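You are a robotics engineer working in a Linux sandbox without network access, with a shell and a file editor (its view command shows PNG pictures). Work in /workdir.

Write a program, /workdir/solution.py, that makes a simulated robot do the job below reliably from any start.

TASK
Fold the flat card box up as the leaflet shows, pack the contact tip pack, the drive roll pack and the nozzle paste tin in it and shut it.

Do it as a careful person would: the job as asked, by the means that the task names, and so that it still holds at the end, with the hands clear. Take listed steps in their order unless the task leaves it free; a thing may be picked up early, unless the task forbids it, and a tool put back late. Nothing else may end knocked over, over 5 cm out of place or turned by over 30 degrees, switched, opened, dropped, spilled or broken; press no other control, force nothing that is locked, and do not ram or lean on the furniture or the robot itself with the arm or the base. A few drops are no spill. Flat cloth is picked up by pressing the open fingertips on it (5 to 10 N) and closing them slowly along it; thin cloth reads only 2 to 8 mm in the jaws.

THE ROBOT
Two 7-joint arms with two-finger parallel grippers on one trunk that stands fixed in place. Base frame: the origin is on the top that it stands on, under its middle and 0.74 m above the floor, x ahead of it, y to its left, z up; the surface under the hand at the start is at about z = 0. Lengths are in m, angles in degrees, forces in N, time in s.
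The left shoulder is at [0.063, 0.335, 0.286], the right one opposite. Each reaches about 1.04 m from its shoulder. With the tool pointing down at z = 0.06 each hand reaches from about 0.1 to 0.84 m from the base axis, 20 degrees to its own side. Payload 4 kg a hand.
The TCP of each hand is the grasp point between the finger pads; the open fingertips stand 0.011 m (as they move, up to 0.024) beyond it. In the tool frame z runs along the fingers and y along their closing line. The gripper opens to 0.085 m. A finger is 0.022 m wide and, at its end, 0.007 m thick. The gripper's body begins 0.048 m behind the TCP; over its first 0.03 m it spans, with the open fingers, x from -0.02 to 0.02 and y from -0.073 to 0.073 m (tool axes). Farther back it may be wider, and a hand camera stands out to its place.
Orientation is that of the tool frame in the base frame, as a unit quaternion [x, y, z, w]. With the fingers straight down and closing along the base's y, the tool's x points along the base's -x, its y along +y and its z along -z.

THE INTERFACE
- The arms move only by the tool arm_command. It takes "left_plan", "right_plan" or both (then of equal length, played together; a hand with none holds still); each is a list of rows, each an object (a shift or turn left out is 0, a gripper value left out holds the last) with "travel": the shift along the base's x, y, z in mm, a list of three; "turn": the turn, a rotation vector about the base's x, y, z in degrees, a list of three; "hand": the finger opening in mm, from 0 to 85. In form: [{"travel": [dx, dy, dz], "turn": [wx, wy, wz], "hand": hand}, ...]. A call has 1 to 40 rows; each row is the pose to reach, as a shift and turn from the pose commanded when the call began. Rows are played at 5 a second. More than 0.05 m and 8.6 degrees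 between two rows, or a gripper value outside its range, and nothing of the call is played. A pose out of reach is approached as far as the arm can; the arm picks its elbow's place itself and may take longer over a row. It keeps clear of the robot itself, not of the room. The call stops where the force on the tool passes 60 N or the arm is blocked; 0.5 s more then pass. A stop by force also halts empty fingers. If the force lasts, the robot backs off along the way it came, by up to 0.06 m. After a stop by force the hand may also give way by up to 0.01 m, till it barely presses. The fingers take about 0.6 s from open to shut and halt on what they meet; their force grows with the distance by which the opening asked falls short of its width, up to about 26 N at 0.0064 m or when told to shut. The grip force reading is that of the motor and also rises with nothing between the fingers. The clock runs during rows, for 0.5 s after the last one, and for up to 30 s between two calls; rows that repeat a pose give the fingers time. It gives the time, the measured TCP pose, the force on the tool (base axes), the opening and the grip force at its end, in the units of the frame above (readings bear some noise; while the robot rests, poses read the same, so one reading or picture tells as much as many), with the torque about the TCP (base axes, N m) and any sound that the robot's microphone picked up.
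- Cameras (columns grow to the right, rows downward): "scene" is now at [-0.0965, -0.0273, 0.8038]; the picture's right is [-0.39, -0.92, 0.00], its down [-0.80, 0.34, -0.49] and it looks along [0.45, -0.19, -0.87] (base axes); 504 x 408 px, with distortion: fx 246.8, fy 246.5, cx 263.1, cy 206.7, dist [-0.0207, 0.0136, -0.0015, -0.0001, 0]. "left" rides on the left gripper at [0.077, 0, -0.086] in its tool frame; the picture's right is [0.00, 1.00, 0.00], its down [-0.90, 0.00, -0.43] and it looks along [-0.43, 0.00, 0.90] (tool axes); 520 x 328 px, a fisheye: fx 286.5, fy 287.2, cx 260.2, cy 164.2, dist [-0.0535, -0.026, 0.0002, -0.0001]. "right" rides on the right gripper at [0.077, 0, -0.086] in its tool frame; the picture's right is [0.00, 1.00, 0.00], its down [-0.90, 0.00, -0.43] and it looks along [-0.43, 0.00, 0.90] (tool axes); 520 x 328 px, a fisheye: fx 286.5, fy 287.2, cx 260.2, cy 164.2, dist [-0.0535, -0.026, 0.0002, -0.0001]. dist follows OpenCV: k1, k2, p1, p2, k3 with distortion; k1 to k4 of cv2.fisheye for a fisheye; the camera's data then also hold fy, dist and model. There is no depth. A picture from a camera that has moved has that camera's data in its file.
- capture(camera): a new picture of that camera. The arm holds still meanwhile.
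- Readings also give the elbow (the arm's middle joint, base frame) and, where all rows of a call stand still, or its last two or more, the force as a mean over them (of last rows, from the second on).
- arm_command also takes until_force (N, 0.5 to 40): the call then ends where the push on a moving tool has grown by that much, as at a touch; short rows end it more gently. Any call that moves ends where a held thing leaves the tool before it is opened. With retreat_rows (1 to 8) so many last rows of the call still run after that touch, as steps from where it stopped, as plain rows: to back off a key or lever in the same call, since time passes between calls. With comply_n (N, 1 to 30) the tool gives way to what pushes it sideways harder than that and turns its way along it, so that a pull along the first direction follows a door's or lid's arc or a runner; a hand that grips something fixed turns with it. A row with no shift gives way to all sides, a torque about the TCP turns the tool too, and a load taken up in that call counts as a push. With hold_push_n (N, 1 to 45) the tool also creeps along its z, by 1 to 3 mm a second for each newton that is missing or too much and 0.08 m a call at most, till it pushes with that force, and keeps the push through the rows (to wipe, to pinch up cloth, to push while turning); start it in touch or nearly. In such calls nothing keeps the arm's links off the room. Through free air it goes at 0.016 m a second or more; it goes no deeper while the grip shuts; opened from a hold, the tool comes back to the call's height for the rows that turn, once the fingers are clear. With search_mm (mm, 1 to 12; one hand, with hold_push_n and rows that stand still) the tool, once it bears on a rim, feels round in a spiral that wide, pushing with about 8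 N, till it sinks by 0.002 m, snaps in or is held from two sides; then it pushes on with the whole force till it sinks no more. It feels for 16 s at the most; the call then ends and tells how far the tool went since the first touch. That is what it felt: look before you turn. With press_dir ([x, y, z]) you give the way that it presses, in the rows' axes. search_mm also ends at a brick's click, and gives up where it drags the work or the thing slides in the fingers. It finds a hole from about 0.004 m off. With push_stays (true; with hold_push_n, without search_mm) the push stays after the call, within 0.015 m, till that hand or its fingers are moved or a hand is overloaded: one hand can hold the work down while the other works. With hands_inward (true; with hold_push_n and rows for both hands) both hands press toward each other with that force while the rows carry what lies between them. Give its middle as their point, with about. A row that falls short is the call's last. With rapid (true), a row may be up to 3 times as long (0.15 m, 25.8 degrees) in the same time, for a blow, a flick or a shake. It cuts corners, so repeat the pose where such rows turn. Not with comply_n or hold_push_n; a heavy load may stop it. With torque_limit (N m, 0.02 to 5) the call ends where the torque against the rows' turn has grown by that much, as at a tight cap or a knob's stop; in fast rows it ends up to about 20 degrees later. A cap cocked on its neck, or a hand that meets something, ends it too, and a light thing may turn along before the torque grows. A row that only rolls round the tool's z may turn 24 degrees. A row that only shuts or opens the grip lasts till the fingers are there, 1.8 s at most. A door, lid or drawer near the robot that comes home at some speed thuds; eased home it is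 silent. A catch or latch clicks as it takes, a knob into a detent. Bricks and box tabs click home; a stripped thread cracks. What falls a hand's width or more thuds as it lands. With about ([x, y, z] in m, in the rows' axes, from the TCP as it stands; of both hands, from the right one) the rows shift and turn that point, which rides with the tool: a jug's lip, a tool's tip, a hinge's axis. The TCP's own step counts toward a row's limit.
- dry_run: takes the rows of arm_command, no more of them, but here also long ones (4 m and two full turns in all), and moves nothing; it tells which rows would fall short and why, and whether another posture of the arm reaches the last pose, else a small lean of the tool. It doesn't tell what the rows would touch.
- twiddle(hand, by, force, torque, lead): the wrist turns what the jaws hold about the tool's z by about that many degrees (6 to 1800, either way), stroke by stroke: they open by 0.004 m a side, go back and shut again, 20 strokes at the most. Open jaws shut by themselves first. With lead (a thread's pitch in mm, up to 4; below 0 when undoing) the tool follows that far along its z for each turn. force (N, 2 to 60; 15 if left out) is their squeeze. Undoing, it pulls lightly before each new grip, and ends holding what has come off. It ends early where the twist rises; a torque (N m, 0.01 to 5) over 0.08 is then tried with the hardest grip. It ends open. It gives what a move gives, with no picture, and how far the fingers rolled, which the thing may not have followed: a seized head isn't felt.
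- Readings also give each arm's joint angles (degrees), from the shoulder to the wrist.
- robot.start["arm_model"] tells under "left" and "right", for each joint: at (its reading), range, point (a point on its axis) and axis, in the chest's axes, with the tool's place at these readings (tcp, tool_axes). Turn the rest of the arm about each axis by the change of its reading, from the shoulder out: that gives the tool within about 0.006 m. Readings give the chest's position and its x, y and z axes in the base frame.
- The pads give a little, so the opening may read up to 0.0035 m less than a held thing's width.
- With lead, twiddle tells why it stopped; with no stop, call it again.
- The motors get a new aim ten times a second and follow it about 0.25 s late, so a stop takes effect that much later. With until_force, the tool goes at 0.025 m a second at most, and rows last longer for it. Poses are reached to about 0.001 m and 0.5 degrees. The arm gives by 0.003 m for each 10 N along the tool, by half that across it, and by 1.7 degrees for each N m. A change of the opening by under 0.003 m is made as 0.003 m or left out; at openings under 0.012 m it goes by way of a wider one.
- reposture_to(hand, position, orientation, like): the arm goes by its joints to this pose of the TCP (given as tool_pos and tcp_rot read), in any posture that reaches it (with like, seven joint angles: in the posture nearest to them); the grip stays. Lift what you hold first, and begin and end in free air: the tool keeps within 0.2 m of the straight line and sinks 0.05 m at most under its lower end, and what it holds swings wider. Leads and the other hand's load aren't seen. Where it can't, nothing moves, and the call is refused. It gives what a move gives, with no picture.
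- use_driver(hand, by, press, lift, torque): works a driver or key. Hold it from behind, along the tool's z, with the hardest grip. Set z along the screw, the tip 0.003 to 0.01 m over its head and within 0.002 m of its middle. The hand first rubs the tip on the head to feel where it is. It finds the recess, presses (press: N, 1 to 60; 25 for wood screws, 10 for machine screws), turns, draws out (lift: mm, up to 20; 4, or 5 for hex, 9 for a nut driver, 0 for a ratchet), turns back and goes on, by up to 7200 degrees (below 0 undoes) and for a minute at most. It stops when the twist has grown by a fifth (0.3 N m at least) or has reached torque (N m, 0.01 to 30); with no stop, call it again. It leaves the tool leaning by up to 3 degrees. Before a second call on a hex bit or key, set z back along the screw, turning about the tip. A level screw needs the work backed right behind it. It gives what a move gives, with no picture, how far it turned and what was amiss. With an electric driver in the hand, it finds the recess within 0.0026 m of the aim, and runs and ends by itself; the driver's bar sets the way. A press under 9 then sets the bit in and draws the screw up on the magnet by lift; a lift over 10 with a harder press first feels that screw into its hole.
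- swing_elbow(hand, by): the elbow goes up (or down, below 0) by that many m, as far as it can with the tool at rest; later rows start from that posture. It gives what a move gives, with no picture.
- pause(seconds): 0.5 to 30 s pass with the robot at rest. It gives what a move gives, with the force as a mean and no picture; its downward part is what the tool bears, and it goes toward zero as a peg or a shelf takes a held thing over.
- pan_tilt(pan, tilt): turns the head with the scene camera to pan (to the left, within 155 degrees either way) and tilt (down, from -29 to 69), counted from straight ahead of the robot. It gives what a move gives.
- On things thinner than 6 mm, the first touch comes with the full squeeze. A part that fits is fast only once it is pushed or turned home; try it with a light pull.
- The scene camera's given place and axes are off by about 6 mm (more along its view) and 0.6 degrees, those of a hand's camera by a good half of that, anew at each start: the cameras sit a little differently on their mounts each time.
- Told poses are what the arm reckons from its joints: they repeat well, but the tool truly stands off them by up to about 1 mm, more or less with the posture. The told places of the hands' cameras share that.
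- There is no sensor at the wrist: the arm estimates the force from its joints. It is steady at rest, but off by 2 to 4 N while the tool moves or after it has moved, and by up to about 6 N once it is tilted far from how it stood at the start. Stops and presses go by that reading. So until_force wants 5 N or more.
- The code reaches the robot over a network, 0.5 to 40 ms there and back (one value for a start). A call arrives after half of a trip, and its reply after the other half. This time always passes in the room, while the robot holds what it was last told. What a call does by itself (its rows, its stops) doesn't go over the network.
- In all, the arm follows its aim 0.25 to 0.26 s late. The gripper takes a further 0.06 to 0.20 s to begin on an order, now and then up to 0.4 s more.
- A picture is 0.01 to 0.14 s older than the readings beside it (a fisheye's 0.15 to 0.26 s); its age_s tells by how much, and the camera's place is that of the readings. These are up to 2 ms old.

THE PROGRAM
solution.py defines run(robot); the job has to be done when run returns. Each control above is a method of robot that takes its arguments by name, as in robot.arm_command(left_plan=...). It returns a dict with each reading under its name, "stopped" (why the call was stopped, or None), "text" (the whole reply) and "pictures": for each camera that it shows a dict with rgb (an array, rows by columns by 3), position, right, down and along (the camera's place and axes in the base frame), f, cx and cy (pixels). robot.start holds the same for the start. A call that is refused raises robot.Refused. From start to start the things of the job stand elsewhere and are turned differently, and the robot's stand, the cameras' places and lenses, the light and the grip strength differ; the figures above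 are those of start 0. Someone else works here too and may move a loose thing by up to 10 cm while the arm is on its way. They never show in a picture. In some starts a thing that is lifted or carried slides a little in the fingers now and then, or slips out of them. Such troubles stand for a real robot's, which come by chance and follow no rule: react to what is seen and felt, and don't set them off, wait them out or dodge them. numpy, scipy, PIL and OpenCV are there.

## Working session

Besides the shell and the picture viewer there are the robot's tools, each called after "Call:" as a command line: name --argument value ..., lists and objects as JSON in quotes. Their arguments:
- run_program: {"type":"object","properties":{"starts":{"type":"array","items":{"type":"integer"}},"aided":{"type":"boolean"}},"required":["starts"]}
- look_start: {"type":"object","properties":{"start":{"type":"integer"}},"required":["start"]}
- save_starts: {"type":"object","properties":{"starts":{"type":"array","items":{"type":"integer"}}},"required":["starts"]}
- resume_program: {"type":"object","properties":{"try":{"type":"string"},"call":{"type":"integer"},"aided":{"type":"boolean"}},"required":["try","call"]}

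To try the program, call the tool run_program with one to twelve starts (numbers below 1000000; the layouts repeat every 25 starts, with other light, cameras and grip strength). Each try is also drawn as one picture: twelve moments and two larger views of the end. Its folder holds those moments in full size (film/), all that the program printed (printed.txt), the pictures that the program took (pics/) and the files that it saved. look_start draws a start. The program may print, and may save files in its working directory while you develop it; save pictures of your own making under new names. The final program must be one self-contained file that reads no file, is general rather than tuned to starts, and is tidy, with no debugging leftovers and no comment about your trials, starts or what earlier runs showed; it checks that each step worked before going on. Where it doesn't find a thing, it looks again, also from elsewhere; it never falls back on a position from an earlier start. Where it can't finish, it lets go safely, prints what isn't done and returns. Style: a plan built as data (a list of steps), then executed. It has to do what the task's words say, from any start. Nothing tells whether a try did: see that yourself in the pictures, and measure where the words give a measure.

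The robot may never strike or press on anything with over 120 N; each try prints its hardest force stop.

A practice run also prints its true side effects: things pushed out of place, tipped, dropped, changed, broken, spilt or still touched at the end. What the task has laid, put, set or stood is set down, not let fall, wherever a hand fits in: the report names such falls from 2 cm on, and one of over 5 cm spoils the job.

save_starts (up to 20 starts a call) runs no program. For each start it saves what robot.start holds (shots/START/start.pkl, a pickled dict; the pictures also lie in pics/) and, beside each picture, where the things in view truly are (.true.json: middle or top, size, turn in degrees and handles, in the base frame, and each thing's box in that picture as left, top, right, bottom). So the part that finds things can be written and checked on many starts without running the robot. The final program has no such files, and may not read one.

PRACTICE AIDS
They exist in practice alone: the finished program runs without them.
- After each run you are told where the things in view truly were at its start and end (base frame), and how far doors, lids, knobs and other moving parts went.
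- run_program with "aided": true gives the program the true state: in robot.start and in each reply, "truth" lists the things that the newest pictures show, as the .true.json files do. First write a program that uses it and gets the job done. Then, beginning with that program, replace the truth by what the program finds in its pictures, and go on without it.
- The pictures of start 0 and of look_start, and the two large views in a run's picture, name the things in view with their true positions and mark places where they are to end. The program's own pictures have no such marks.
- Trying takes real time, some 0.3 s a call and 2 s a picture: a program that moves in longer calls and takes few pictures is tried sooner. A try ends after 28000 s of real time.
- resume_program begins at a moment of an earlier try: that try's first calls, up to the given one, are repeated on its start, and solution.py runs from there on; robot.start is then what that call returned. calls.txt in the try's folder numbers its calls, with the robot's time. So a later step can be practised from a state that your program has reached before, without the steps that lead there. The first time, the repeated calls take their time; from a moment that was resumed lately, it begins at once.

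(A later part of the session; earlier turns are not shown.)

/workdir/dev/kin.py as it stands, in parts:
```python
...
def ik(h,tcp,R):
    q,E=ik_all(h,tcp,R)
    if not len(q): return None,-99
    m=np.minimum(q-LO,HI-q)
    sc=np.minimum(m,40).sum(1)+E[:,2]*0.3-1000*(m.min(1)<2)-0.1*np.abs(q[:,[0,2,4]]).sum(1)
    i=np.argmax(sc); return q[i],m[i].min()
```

View /workdir/pics/v.png

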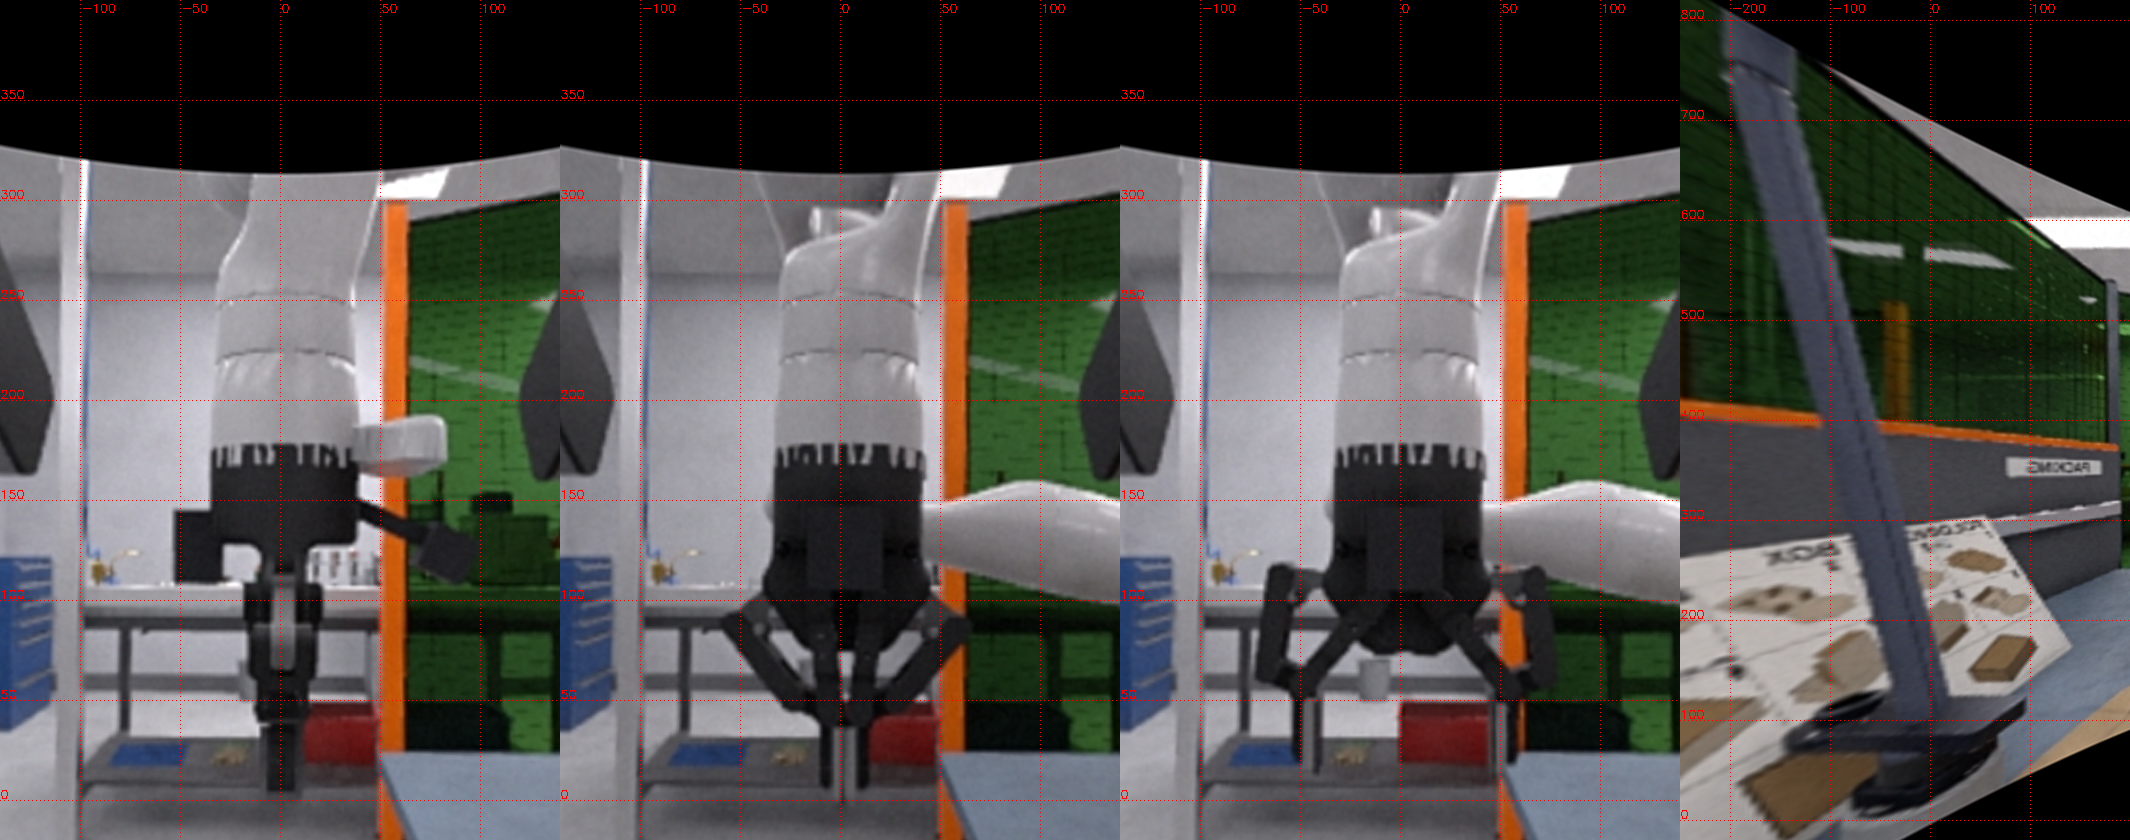

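```bash
cd /workdir
cat > dev/proto.py <<'E'
import numpy as np, time, json
from scipy.spatial.transform import Rotation as Rot
np.set_printoptions(precision=1,suppress=True,linewidth=150)
X,Y,Z=np.eye(3)
L,RT='left','right'
def unit(v):
    v=np.asarray(v,float); return v/np.linalg.norm(v)
def frame(z,x):
    z=unit(z); x=np.asarray(x,float); x=unit(x-z*(x@z)); return np.column_stack([x,np.cross(z,x),z])
def rot(axis,deg): return Rot.from_rotvec(unit(axis)*np.radians(deg)).as_matrix()
def lean(x,to=X,deg=0):
    """upright tool with its camera toward x, wrist leaning toward `to`"""
    return rot(np.cross(Z,to),deg)@frame(-Z,x)
def tipout(w):
    s=-0.103+w/114.3; return 24+57.15*(np.sqrt(1-s*s)-0.9947)
def V(*a): return np.array(a,float)
def cs(a): return np.cos(np.radians(a)),np.sin(np.radians(a))
class Bot:
    TIP=24.
    def __init__(s,robot):
        s.r=robot; s.last=robot.start
        s.p={h:np.array(robot.start[h+'_tool_pos'])*1000 for h in(L,RT)}
        s.R={h:Rot.from_quat(robot.start[h+'_tcp_rot']).as_matrix() for h in(L,RT)}
        s.O=np.zeros(3); s.B=np.eye(3); s.ang={}
    def setbox(s,c,yaw):
        s.O=np.array([c[0]*1000,c[1]*1000,0.]); s.B=rot(Z,yaw)
    def now(s,h):
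        R=s.B.T@s.R[h]; return s.B.T@(s.p[h]-s.O)+R[:,2]*s.TIP,R
    def meas(s,h):
        R=s.B.T@Rot.from_quat(s.last[h+'_tcp_rot']).as_matrix()
        return s.B.T@(np.array(s.last[h+'_tool_pos'])*1000-s.O)+R[:,2]*s.TIP,R
    def F(s,h): return s.B.T@s.last[h+'_contact_force']
    def seq(s,h,wps,step):
        p0,R0=s.now(h); seq=[]
        for wp in wps:
            if isinstance(wp,np.ndarray): wp=(wp,)
            p=np.array(wp[0],float); R=wp[1] if len(wp)>1 and wp[1] is not None else R0; hand=wp[2] if len(wp)>2 else None
            w=Rot.from_matrix(R@R0.T).as_rotvec()
            n=int(max(1,np.ceil((np.linalg.norm(p-p0)+np.linalg.norm(w)*s.TIP)/step-1e-6),np.ceil(np.degrees(np.linalg.norm(w))/8)))
            for i in range(1,n+1):
                Ri=Rot.from_rotvec(w*i/n).as_matrix()@R0
                seq.append((s.O+s.B@(p0+(p-p0)*i/n-Ri[:,2]*s.TIP),s.B@Ri,hand))
            p0,R0=p,R
        return seq
    def play(s,seqs,**kw):
        n=max(map(len,seqs.values()))
        seqs={h:q+[q[-1]]*(n-len(q)) for h,q in seqs.items()}
        for k in range(0,n,40):
            plans={}
            for h,q in seqs.items():
                rows=[]
                for p,R,hand in q[k:k+40]:
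                    r=dict(travel=(p-s.p[h]).tolist(),turn=np.degrees(Rot.from_matrix(R@s.R[h].T).as_rotvec()).tolist())
                    if hand is not None: r['hand']=float(hand)
                    rows.append(r)
                plans[h+'_plan']=rows
            o=s.r.arm_command(**plans,**kw); s.last=o
            s.notes(o)
            short='out of reach' in o['text']
            for h,q in seqs.items():
                if o['stopped'] or short:
                    m=np.array(o[h+'_tool_pos'])*1000; pts=[s.p[h]]+[a[0] for a in q[k:k+40]]; best=[]
                    for a,c in zip(pts,pts[1:]):
                        t=np.clip((m-a)@(c-a)/max((c-a)@(c-a),1e-9),0,1); best.append(a+t*(c-a))
                    i=int(np.argmin([np.linalg.norm(x-m) for x in best]))
                    s.p[h]=m if short else best[i]; s.R[h]=Rot.from_quat(o[h+'_tcp_rot']).as_matrix() if short else q[k+i][1]
                else: s.p[h],s.R[h]=q[k:k+40][-1][:2]
            if o['stopped'] or short: break
        return o
    def notes(s,o):
        for l in o['text'].split('\n'):
            k=l.split(':')[0]
            if k in('clock','chest position','chest axes','head pan, tilt') or k.startswith(('left_','right_')) or 'joints allow' in k or 'as much as was asked' in l or not l: continue
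            print('   !',l[:170])
    def path(s,h,wps,step=30,**kw): return s.play({h:s.seq(h,wps,step)},**kw)
    def move(s,h,p,R=None,hand=None,**kw): return s.path(h,[(p,R,hand)],**kw)
    def rel(s,h,d,**kw): return s.move(h,s.now(h)[0]+d,**kw)
    def grip(s,h,w): return s.move(h,s.now(h)[0],None,w)
    def wait(s,t): s.last=s.r.pause(seconds=t); s.notes(s.last)
    def rep(s,h,tag=''):
        o=s.last; p,R=s.meas(h)
        print(f"{tag} {h[0]} t={o['clock']} tip={p} err={p-s.now(h)[0]} F={s.F(h)} w={o[h+'_gripper_width']*1000:.1f}")
    def look(s,cam='scene',tag='',reset=False,only=None):
        o=s.r.capture(camera=cam); out=[]
        for t in o['truth']:
            if 'now' in t:
                n=t['name'][14:]; s.ang[n]=t['now']
                if abs(t['now'])>0.6 and (only is None or any(k in n for k in only)): out.append(f"{n.replace('left ','L').replace('right ','R')}={t['now']:.0f}")
            if t['name']=='flat card box':
                out.insert(0,f"BOX {s.B.T@(np.array(t['centre'])*1000-s.O)} yaw {t['yaw']:.0f} tilt {t['tilt']}")
                if reset: s.setbox(t['centre'],t['yaw']); out.insert(1,str(t['centre']))
        print('  look',tag,', '.join(out))
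        return o
    def repo(s,h,p,R,keys=()):
        tcp=s.O+s.B@(np.array(p,float)-R[:,2]*s.TIP); Rw=s.B@R
        q,m=ik(h,tcp,Rw)
        o=s.r.reposture_to(hand=h,position=(tcp/1000).tolist(),orientation=Rot.from_matrix(Rw).as_quat().tolist(),like=q.tolist()); s.last=o
        if m<12: print('repo',h,q,round(m))
        s.notes(o)
        s.p[h],s.R[h]=tcp,Rw
        return o
    def up(s,h,z=200):
        p,R=s.now(h); return s.move(h,[p[0],p[1],z])
    def press(s,h,p,R,force=20,z=3):
        low=abs(R[2,0])*11+abs(R[2,1])*7
        s.path(h,[([p[0],p[1],z+low+8],R,0)])
        s.move(h,[p[0],p[1],z+low-3],step=5)
        for i in range(4):
            f=s.F(h)[2]
            if f>force-3: break
            k=np.clip(f/max(s.meas(h)[0][2]-s.now(h)[0][2],.5),1,3.5)
            s.rel(h,[0,0,-min((force-f)/k,8)],step=4)
        s.rep(h,'press')
E
cat > dev/ops.py <<'E'
def edge_lift(b,h,hinge,out,length,force,angle,R):
    """hinge: point on the hinge line; out: unit vector to the free edge"""
    half=11
    b.path(h,[(hinge*[1,1,0]+out*(length+half+6)+6*Z,R,0)])
    b.move(h,hinge*[1,1,0]+out*(length+half+6)-0.5*Z,step=4)
    b.move(h,hinge*[1,1,0]+out*(length+half-4)-0.5*Z,step=4)
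    for i in range(4):
        f=b.F(h)@out; e=(b.meas(h)[0]-b.now(h)[0])@out
        if f>force-1.5: break
        k=np.clip(f/max(e,.5),1,3)
        b.rel(h,-out*min((force-f)/k,7),step=4)
    b.rep(h,'edge')
    e=(b.meas(h)[0]-b.now(h)[0])@out; p0=b.now(h)[0]; r=length-e
    def P(a): c,s=cs(a); return p0+r*((c-1)*out+s*Z)
    b.path(h,[P(a) for a in np.arange(5,angle+.1,5)]); b.rep(h,'lifted')
def side(b,h,s,y,R,R2=None):
    out=s*X; hinge=V(86.5*s,y,1.5)
    edge_lift(b,h,hinge,out,53,13,60,R)
    b.wait(1.5)
    p=b.now(h)[0]
    b.path(h,[p+out*14+Z*10,V(160*s,y,45),(V(160*s,y,6),R2)])
    b.look(h,'released',only=['side'])
    def P(a,r=35):
        c,sn=cs(a); return V(s*(86.5+11+r*c+1.5*sn),y,1.5+r*sn-1.5*c)
    pts=[V(s*(86.5+11+52*cs(a)[0]),y,6+52*(cs(a)[1]-cs(25)[1])) for a in (25,35,45,55,65)]+[P(a) for a in range(80,151,10)]
    b.path(h,pts,step=12); b.rep(h,'over'); b.wait(7); b.look(h,'over',only=['side','ear'])
    b.path(h,[P(a) for a in range(140,79,-15)]+[V(130*s,y,36)]); b.look(h,'rest',only=['side','ear'])
E
cat dev/proto.py dev/kin.py dev/ops.py > solution.py; cat >> solution.py <<'E'
def run(robot):
    b=Bot(robot)
    T={t['name']:t for t in robot.start['truth']}
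    B=T['flat card box']; b.setbox(B['centre'],B['yaw'])
    R=lean(-X,unit([-1,-1,0]),25)
    b.move(RT,[-25,-40,150],R,0); b.press(RT,[-25,-40],R,24)
    R=lean(X)
    b.repo(L,[160,-20,300],R)
    side(b,L,1,-20,R)
    b.path(L,[V(130,20,70),(V(60,20,70),lean(X,X,10)),V(65,20,30)])
    for a in (70,60,50,40):
        c,s=cs(a); b.move(L,V(86.5-11-1.5*s+35*c,20,1.5+35*s)); b.rep(L); b.wait(2); b.look(L,a,only=['side'])
        b.move(L,V(65,20,30)); b.look(L,'rest',only=['side'])
E
```

```text
(no output)
```

Call:
run_program --starts '[12]' --aided true

```text
start 12: the program crashed; ended at 7 s after 5 calls; force stops 0; side effects: spares box is still touched; picture: runs/018_start12/film.png
truly, at the start (base frame, m): flat card box middle [0.281, -0.35, 0.002], turned 39.0 degrees; contact tip pack middle [0.43, -0.714, 0.009], turned -146.0 degrees; flat card box inside top [0.28, -0.348, 0.003], turned 39.0 degrees; drive roll pack middle [0.392, -0.583, 0.009], turned -179.0 degrees; nozzle paste tin middle [0.612, -0.626, 0.01], turned -98.0 degrees; leaflet middle [0.491, -0.063, 0.133], turned -47.0 degrees; flat card box inner wall middle [0.383, -0.476, 0.002], turned to -0.0 degrees (shut 90.0, open 0.0); flat card box wall top middle [0.365, -0.453, 0.002], turned to -0.0 degrees (shut 90.0, open 0.0); flat card box front wall middle [0.346, -0.43, 0.002], turned to -0.0 degrees (shut 90.0, open 0.0); flat card box right front ear middle [0.434, -0.358, 0.002], turned to -0.0 degrees (shut 90.0, open 0.0); flat card box left front ear middle [0.258, -0.5, 0.002], turned to -0.0 degrees (shut 90.0, open 0.0); flat card box right side middle [0.369, -0.278, 0.002], turned to -0.0 degrees (shut 90.0, open 0.0); flat card box left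 side middle [0.193, -0.421, 0.002], turned to -0.0 degrees (shut 90.0, open 0.0); flat card box right back ear middle [0.305, -0.199, 0.002], turned to 0.0 degrees (shut 90.0, open 0.0)
truly, at the end (base frame, m): flat card box middle [0.281, -0.35, 0.002], turned 39.0 degrees; contact tip pack middle [0.43, -0.714, 0.009], turned -146.0 degrees; flat card box inside top [0.28, -0.348, 0.003], turned 39.0 degrees; drive roll pack middle [0.392, -0.583, 0.009], turned -179.0 degrees; nozzle paste tin middle [0.612, -0.626, 0.01], turned -98.0 degrees; flat card box front wall middle [0.346, -0.43, 0.002], turned to 0.0 degrees (shut 90.0, open 0.0); flat card box wall top middle [0.365, -0.453, 0.002], turned to -0.0 degrees (shut 90.0, open 0.0); flat card box left side middle [0.193, -0.421, 0.002], turned to 0.0 degrees (shut 90.0, open 0.0); flat card box left front ear middle [0.258, -0.5, 0.002], turned to 0.0 degrees (shut 90.0, open 0.0); flat card box inner wall middle [0.383, -0.476, 0.002], turned to -0.0 degrees (shut 90.0, open 0.0); flat card box right side middle [0.369, -0.278, 0.002], turned to 0.0 degrees (shut 90.0, open 0.0); flat card box back wall middle [0.216, -0.269, 0.002], turned to 0.0 degrees (shut 90.0, open 0.0); flat card box right front ear middle [0.434, -0.358, 0.002], turned to 0.0 degrees (shut 90.0, open 0.0); flat card box left back ear middle [0.129, -0.341, 0.002], turned to 0.0 degrees (shut 90.0, open 0.0); flat card box right back ear middle [0.305, -0.199, 0.002], turned to 0.0 degrees (shut 90.0, open 0.0); leaflet middle [0.491, -0.063, 0.133], turned -47.0 degrees
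truly, parts that move: flat card box inner wall turns from 90 (shut) to 0 (open) degrees: -0 at the start, -0 to -0 on the way, -0 at the end; flat card box wall top turns from 90 (shut) to 0 (open) degrees: -0 at the start, -0 to -0 on the way, -0 at the end; flat card box front wall turns from 90 (shut) to 0 (open) degrees: -0 at the start, -0 to -0 on the way, 0 at the end; flat card box right front ear turns from 90 (shut) to 0 (open) degrees: -0 at the start, -0 to -0 on the way, 0 at the end; flat card box left front ear turns from 90 (shut) to 0 (open) degrees: -0 at the start, -0 to -0 on the way, 0 at the end; flat card box right side turns from 90 (shut) to 0 (open) degrees: -0 at the start, -0 to -0 on the way, 0 at the end; flat card box left side turns from 90 (shut) to 0 (open) degrees: -0 at the start, -0 to -0 on the way, 0 at the end; flat card box right back ear turns from 90 (shut) to 0 (open) degrees: 0 at the start, 0 to 0 on the way, 0 at the end
press r t=6.7 tip=[-25.2 -39.7   6.2] err=[-0.2  0.3  7.6] F=[ 0.6 -1.3 22.6] w=0.0
Traceback (most recent call last):
  File "solution.py", line 177, in run
    b.repo(L,[160,-20,300],R)
    ~~~~~~^^^^^^^^^^^^^^^^^^^
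  File "solution.py", line 97, in repo
    o=s.r.reposture_to(hand=h,position=(tcp/1000).tolist(),orientation=Rot.from_matrix(Rw).as_quat().tolist(),like=q.tolist()); s.last=o
                                                                                                                   ^^^^^^^^
AttributeError: 'NoneType' object has no attribute 'tolist'
```

```bash
cd /workdir; ls; ls dev runs
```

```text
dev
pics
runs
shots
solution.py
start0
dev:
cam.py
kin.py
kin0.py
lib0.py
ops.py
proto.py

runs:
002_start1
004_start2
005_start9
006_start12
007_start12
008_start12
009_start12
010_start12
011_start12
012_start12
013_start12
014_start12
015_start12
016_start18
017_start9
018_start12
```

```bash
cd /workdir; cat dev/proto.py; cat dev/kin.py; cat dev/ops.py; cat dev/cam.py
```

```text
import numpy as np, time, json
from scipy.spatial.transform import Rotation as Rot
np.set_printoptions(precision=1,suppress=True,linewidth=150)
X,Y,Z=np.eye(3)
L,RT='left','right'
def unit(v):
    v=np.asarray(v,float); return v/np.linalg.norm(v)
def frame(z,x):
    z=unit(z); x=np.asarray(x,float); x=unit(x-z*(x@z)); return np.column_stack([x,np.cross(z,x),z])
def rot(axis,deg): return Rot.from_rotvec(unit(axis)*np.radians(deg)).as_matrix()
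def lean(x,to=X,deg=0):
    """upright tool with its camera toward x, wrist leaning toward `to`"""
    return rot(np.cross(Z,to),deg)@frame(-Z,x)
def tipout(w):
    s=-0.103+w/114.3; return 24+57.15*(np.sqrt(1-s*s)-0.9947)
def V(*a): return np.array(a,float)
def cs(a): return np.cos(np.radians(a)),np.sin(np.radians(a))
class Bot:
    TIP=24.
    def __init__(s,robot):
        s.r=robot; s.last=robot.start
        s.p={h:np.array(robot.start[h+'_tool_pos'])*1000 for h in(L,RT)}
        s.R={h:Rot.from_quat(robot.start[h+'_tcp_rot']).as_matrix() for h in(L,RT)}
        s.O=np.zeros(3); s.B=np.eye(3); s.ang={}
    def setbox(s,c,yaw):
        s.O=np.array([c[0]*1000,c[1]*1000,0.]); s.B=rot(Z,yaw)
    def now(s,h):
        R=s.B.T@s.R[h]; return s.B.T@(s.p[h]-s.O)+R[:,2]*s.TIP,R
    def meas(s,h):
        R=s.B.T@Rot.from_quat(s.last[h+'_tcp_rot']).as_matrix()
        return s.B.T@(np.array(s.last[h+'_tool_pos'])*1000-s.O)+R[:,2]*s.TIP,R
    def F(s,h): return s.B.T@s.last[h+'_contact_force']
    def seq(s,h,wps,step):
        p0,R0=s.now(h); seq=[]
        for wp in wps:
            if isinstance(wp,np.ndarray): wp=(wp,)
            p=np.array(wp[0],float); R=wp[1] if len(wp)>1 and wp[1] is not None else R0; hand=wp[2] if len(wp)>2 else None
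            w=Rot.from_matrix(R@R0.T).as_rotvec()
            n=int(max(1,np.ceil((np.linalg.norm(p-p0)+np.linalg.norm(w)*s.TIP)/step-1e-6),np.ceil(np.degrees(np.linalg.norm(w))/8)))
            for i in range(1,n+1):
                Ri=Rot.from_rotvec(w*i/n).as_matrix()@R0
                seq.append((s.O+s.B@(p0+(p-p0)*i/n-Ri[:,2]*s.TIP),s.B@Ri,hand))
            p0,R0=p,R
        return seq
    def play(s,seqs,**kw):
        n=max(map(len,seqs.values()))
        seqs={h:q+[q[-1]]*(n-len(q)) for h,q in seqs.items()}
        for k in range(0,n,40):
            plans={}
            for h,q in seqs.items():
                rows=[]
                for p,R,hand in q[k:k+40]:
                    r=dict(travel=(p-s.p[h]).tolist(),turn=np.degrees(Rot.from_matrix(R@s.R[h].T).as_rotvec()).tolist())
                    if hand is not None: r['hand']=float(hand)
                    rows.append(r)
                plans[h+'_plan']=rows
            o=s.r.arm_command(**plans,**kw); s.last=o
            s.notes(o)
            short='out of reach' in o['text']
            for h,q in seqs.items():
                if o['stopped'] or short:
                    m=np.array(o[h+'_tool_pos'])*1000; pts=[s.p[h]]+[a[0] for a in q[k:k+40]]; best=[]
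                    for a,c in zip(pts,pts[1:]):
                        t=np.clip((m-a)@(c-a)/max((c-a)@(c-a),1e-9),0,1); best.append(a+t*(c-a))
                    i=int(np.argmin([np.linalg.norm(x-m) for x in best]))
                    s.p[h]=m if short else best[i]; s.R[h]=Rot.from_quat(o[h+'_tcp_rot']).as_matrix() if short else q[k+i][1]
                else: s.p[h],s.R[h]=q[k:k+40][-1][:2]
            if o['stopped'] or short: break
        return o
    def notes(s,o):
        for l in o['text'].split('\n'):
            k=l.split(':')[0]
            if k in('clock','chest position','chest axes','head pan, tilt') or k.startswith(('left_','right_')) or 'joints allow' in k or 'as much as was asked' in l or not l: continue
            print('   !',l[:170])
    def path(s,h,wps,step=30,**kw): return s.play({h:s.seq(h,wps,step)},**kw)
    def move(s,h,p,R=None,hand=None,**kw): return s.path(h,[(p,R,hand)],**kw)
    def rel(s,h,d,**kw): return s.move(h,s.now(h)[0]+d,**kw)
    def grip(s,h,w): return s.move(h,s.now(h)[0],None,w)
    def wait(s,t): s.last=s.r.pause(seconds=t); s.notes(s.last)
    def rep(s,h,tag=''):
        o=s.last; p,R=s.meas(h)
        print(f"{tag} {h[0]} t={o['clock']} tip={p} err={p-s.now(h)[0]} F={s.F(h)} w={o[h+'_gripper_width']*1000:.1f}")
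    def look(s,cam='scene',tag='',reset=False,only=None):
        o=s.r.capture(camera=cam); out=[]
        for t in o['truth']:
            if 'now' in t:
                n=t['name'][14:]; s.ang[n]=t['now']
                if abs(t['now'])>0.6 and (only is None or any(k in n for k in only)): out.append(f"{n.replace('left ','L').replace('right ','R')}={t['now']:.0f}")
            if t['name']=='flat card box':
                out.insert(0,f"BOX {s.B.T@(np.array(t['centre'])*1000-s.O)} yaw {t['yaw']:.0f} tilt {t['tilt']}")
                if reset: s.setbox(t['centre'],t['yaw']); out.insert(1,str(t['centre']))
        print('  look',tag,', '.join(out))
        return o
    def repo(s,h,p,R,keys=()):
        tcp=s.O+s.B@(np.array(p,float)-R[:,2]*s.TIP); Rw=s.B@R
        q,m=ik(h,tcp,Rw)
        o=s.r.reposture_to(hand=h,position=(tcp/1000).tolist(),orientation=Rot.from_matrix(Rw).as_quat().tolist(),like=q.tolist()); s.last=o
        if m<12: print('repo',h,q,round(m))
        s.notes(o)
        s.p[h],s.R[h]=tcp,Rw
        return o
    def up(s,h,z=200):
        p,R=s.now(h); return s.move(h,[p[0],p[1],z])
    def press(s,h,p,R,force=20,z=3):
        low=abs(R[2,0])*11+abs(R[2,1])*7
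        s.path(h,[([p[0],p[1],z+low+8],R,0)])
        s.move(h,[p[0],p[1],z+low-3],step=5)
        for i in range(4):
            f=s.F(h)[2]
            if f>force-3: break
            k=np.clip(f/max(s.meas(h)[0][2]-s.now(h)[0][2],.5),1,3.5)
            s.rel(h,[0,0,-min((force-f)/k,8)],step=4)
        s.rep(h,'press')
SIGN={'left':np.array([-1,1,1,1,1,1,1.]),'right':np.array([1,1,-1,1,-1,1,-1.])}
SHOULDER={'left':np.array([60,330,285.8]),'right':np.array([60,-330,285.8])}
LO=np.array([-175,-126,-175,2,-175,-117,-175.]); HI=np.array([175,126,175,145,175,117,175.])
UP,FORE,HAND=420.8,314.3,309.5
def Rz(a):
    c,s=np.cos(a),np.sin(a); o=np.zeros(np.shape(a)+(3,3)); o[...,0,0]=c;o[...,0,1]=-s;o[...,1,0]=s;o[...,1,1]=c;o[...,2,2]=1; return o
def Ry(a):
    c,s=np.cos(a),np.sin(a); o=np.zeros(np.shape(a)+(3,3)); o[...,0,0]=c;o[...,0,2]=s;o[...,2,0]=-s;o[...,2,2]=c;o[...,1,1]=1; return o
def ik_all(h,tcp,R,psi=np.radians(np.arange(-90,91,5.))):
    S=SHOULDER[h]; W=tcp-HAND*R[:,2]; d=W-S; D=np.linalg.norm(d); n=d/D
    if D>=UP+FORE or D<110: return np.zeros((0,7)),np.zeros((0,3))
    a=(UP**2-FORE**2+D*D)/(2*D); r=np.sqrt(UP**2-a*a)
    u=unit(Z-n*n[2]); v=np.cross(n,u)
    E=S+a*n+r*(np.cos(psi)[:,None]*u+np.sin(psi)[:,None]*v)
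    e=(E-S)/UP; f=(W-E)/FORE; out=[]
    for s2 in(1,-1):
        t1=np.arctan2(s2*e[:,1],s2*e[:,0]); t2=s2*np.arccos(e[:,2]); A=Rz(t1)@Ry(t2)
        g=np.einsum('nji,nj->ni',A,f); t3=np.arctan2(g[:,1],g[:,0]); t4=np.arccos(np.clip(g[:,2],-1,1))
        M=np.swapaxes(A@Rz(t3)@Ry(t4),1,2)@(R*[-1,-1,1])
        for s6 in(1,-1):
            t5=np.arctan2(s6*M[:,1,2],s6*M[:,0,2]); t6=s6*np.arccos(np.clip(M[:,2,2],-1,1)); t7=np.arctan2(s6*M[:,2,1],-s6*M[:,2,0])
            out.append(np.degrees(np.stack([t1,t2,t3,t4,t5,t6,t7],1))*SIGN[h])
    return np.vstack(out),np.tile(E,(4,1))
def ik(h,tcp,R):
    q,E=ik_all(h,tcp,R)
    if not len(q): return None,-99
    m=np.minimum(q-LO,HI-q)
    sc=np.minimum(m,40).sum(1)+E[:,2]*0.3-1000*(m.min(1)<2)-0.1*np.abs(q[:,[0,2,4]]).sum(1)
    i=np.argmax(sc); return q[i],m[i].min()
def edge_lift(b,h,hinge,out,length,force,angle,R):
    """hinge: point on the hinge line; out: unit vector to the free edge"""
    half=11
    b.path(h,[(hinge*[1,1,0]+out*(length+half+6)+6*Z,R,0)])
    b.move(h,hinge*[1,1,0]+out*(length+half+6)-0.5*Z,step=4)
    b.move(h,hinge*[1,1,0]+out*(length+half-4)-0.5*Z,step=4)
    for i in range(4):
        f=b.F(h)@out; e=(b.meas(h)[0]-b.now(h)[0])@out
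        if f>force-1.5: break
        k=np.clip(f/max(e,.5),1,3)
        b.rel(h,-out*min((force-f)/k,7),step=4)
    b.rep(h,'edge')
    e=(b.meas(h)[0]-b.now(h)[0])@out; p0=b.now(h)[0]; r=length-e
    def P(a): c,s=cs(a); return p0+r*((c-1)*out+s*Z)
    b.path(h,[P(a) for a in np.arange(5,angle+.1,5)]); b.rep(h,'lifted')
def side(b,h,s,y,R,R2=None):
    out=s*X; hinge=V(86.5*s,y,1.5)
    edge_lift(b,h,hinge,out,53,13,60,R)
    b.wait(1.5)
    p=b.now(h)[0]
    b.path(h,[p+out*14+Z*10,V(160*s,y,45),(V(160*s,y,6),R2)])
    b.look(h,'released',only=['side'])
    def P(a,r=35):
        c,sn=cs(a); return V(s*(86.5+11+r*c+1.5*sn),y,1.5+r*sn-1.5*c)
    pts=[V(s*(86.5+11+52*cs(a)[0]),y,6+52*(cs(a)[1]-cs(25)[1])) for a in (25,35,45,55,65)]+[P(a) for a in range(80,151,10)]
    b.path(h,pts,step=12); b.rep(h,'over'); b.wait(7); b.look(h,'over',only=['side','ear'])
    b.path(h,[P(a) for a in range(140,79,-15)]+[V(130*s,y,36)]); b.look(h,'rest',only=['side','ear'])
import numpy as np, json, cv2
from PIL import Image
def load(path):
    d=json.load(open(path[:-4]+'.json'))
    for k in('position','right','down','along','dist'): d[k]=np.array(d[k],float)
    d['rgb']=np.array(Image.open(path).convert('RGB'))
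    return d
def project(c,P):
    P=np.asarray(P,float)-c['position']
    x,y,z=P@c['right'],P@c['down'],P@c['along']
    k=c['dist']
    if c['model']=='fisheye':
        r=np.hypot(x,y)+1e-12; t=np.arctan2(r,z); t2=t*t
        s=t*(1+t2*(k[0]+t2*(k[1]+t2*(k[2]+t2*k[3]))))/r
        u,v=x*s,y*s
        u=np.where(t<1.35,u,1e3)
    else:
        zz=np.maximum(z,1e-3); a,b=x/zz,y/zz; r2=a*a+b*b
        g=1+r2*(k[0]+r2*(k[1]+r2*k[4]))
        u=a*g+2*k[2]*a*b+k[3]*(r2+2*a*a); v=b*g+k[2]*(r2+2*b*b)+2*k[3]*a*b
    return np.stack([c['cx']+c['f']*u,c['cy']+c['fy']*v],-1)
def ortho(c,o,yaw,xr,yr,res,z):
    ex=np.array([np.cos(yaw),np.sin(yaw),0]); ey=np.array([-np.sin(yaw),np.cos(yaw),0])
    X,Y=np.meshgrid(np.arange(xr[0],xr[1],res),np.arange(yr[1],yr[0],-res))
    P=np.array([o[0],o[1],z])+X[...,None]*ex+Y[...,None]*ey
    uv=project(c,P).astype(np.float32)
    return cv2.remap(c['rgb'],uv[...,0],uv[...,1],cv2.INTER_CUBIC)
```

```bash
cd /workdir; sed -n '/^def run/,$p' solution.py; ls runs/018_start12 runs/007_start12; cat runs/007_start12/calls.txt | head -30; cat runs/018_start12/calls.txt | cut -c1-200; cat runs/018_start12/printed.txt | tail -20; ls pics
```

```text
def run(robot):
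    b=Bot(robot)
    T={t['name']:t for t in robot.start['truth']}
    B=T['flat card box']; b.setbox(B['centre'],B['yaw'])
    R=lean(-X,unit([-1,-1,0]),25)
    b.move(RT,[-25,-40,150],R,0); b.press(RT,[-25,-40],R,24)
    R=lean(X)
    b.repo(L,[160,-20,300],R)
    side(b,L,1,-20,R)
    b.path(L,[V(130,20,70),(V(60,20,70),lean(X,X,10)),V(65,20,30)])
    for a in (70,60,50,40):
        c,s=cs(a); b.move(L,V(86.5-11-1.5*s+35*c,20,1.5+35*s)); b.rep(L); b.wait(2); b.look(L,a,only=['side'])
        b.move(L,V(65,20,30)); b.look(L,'rest',only=['side'])
runs/007_start12:
calls.txt
film
film.png
pics
printed.txt
solution.py

runs/018_start12:
calls.txt
film
film.png
pics
printed.txt
solution.py
1 1.9 s arm_command
2 3.4 s arm_command
3 5.1 s arm_command
4 5.8 s arm_command
5 18.6 s reposture_to
6 20.9 s arm_command
7 23.2 s arm_command
8 23.9 s arm_command
9 24.6 s arm_command
10 25.4 s arm_command
11 26.1 s arm_command
12 26.2 s capture
1 2.3 s arm_command
2 3.9 s arm_command
3 5.0 s arm_command
4 6.0 s arm_command
5 6.7 s arm_command
press r t=6.7 tip=[-25.2 -39.7   6.2] err=[-0.2  0.3  7.6] F=[ 0.6 -1.3 22.6] w=0.0
Traceback (most recent call last):
  File "solution.py", line 177, in run
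    b.repo(L,[160,-20,300],R)
    ~~~~~~^^^^^^^^^^^^^^^^^^^
  File "solution.py", line 97, in repo
    o=s.r.reposture_to(hand=h,position=(tcp/1000).tolist(),orientation=Rot.from_matrix(Rw).as_quat().tolist(),like=q.tolist()); s.last=o
                                                                                                                   ^^^^^^^^
AttributeError: 'NoneType' object has no attribute 'tolist'
blank.png
leaf.png
leaf0.png
ortho.png
sheet.png
top.png
v.png
```

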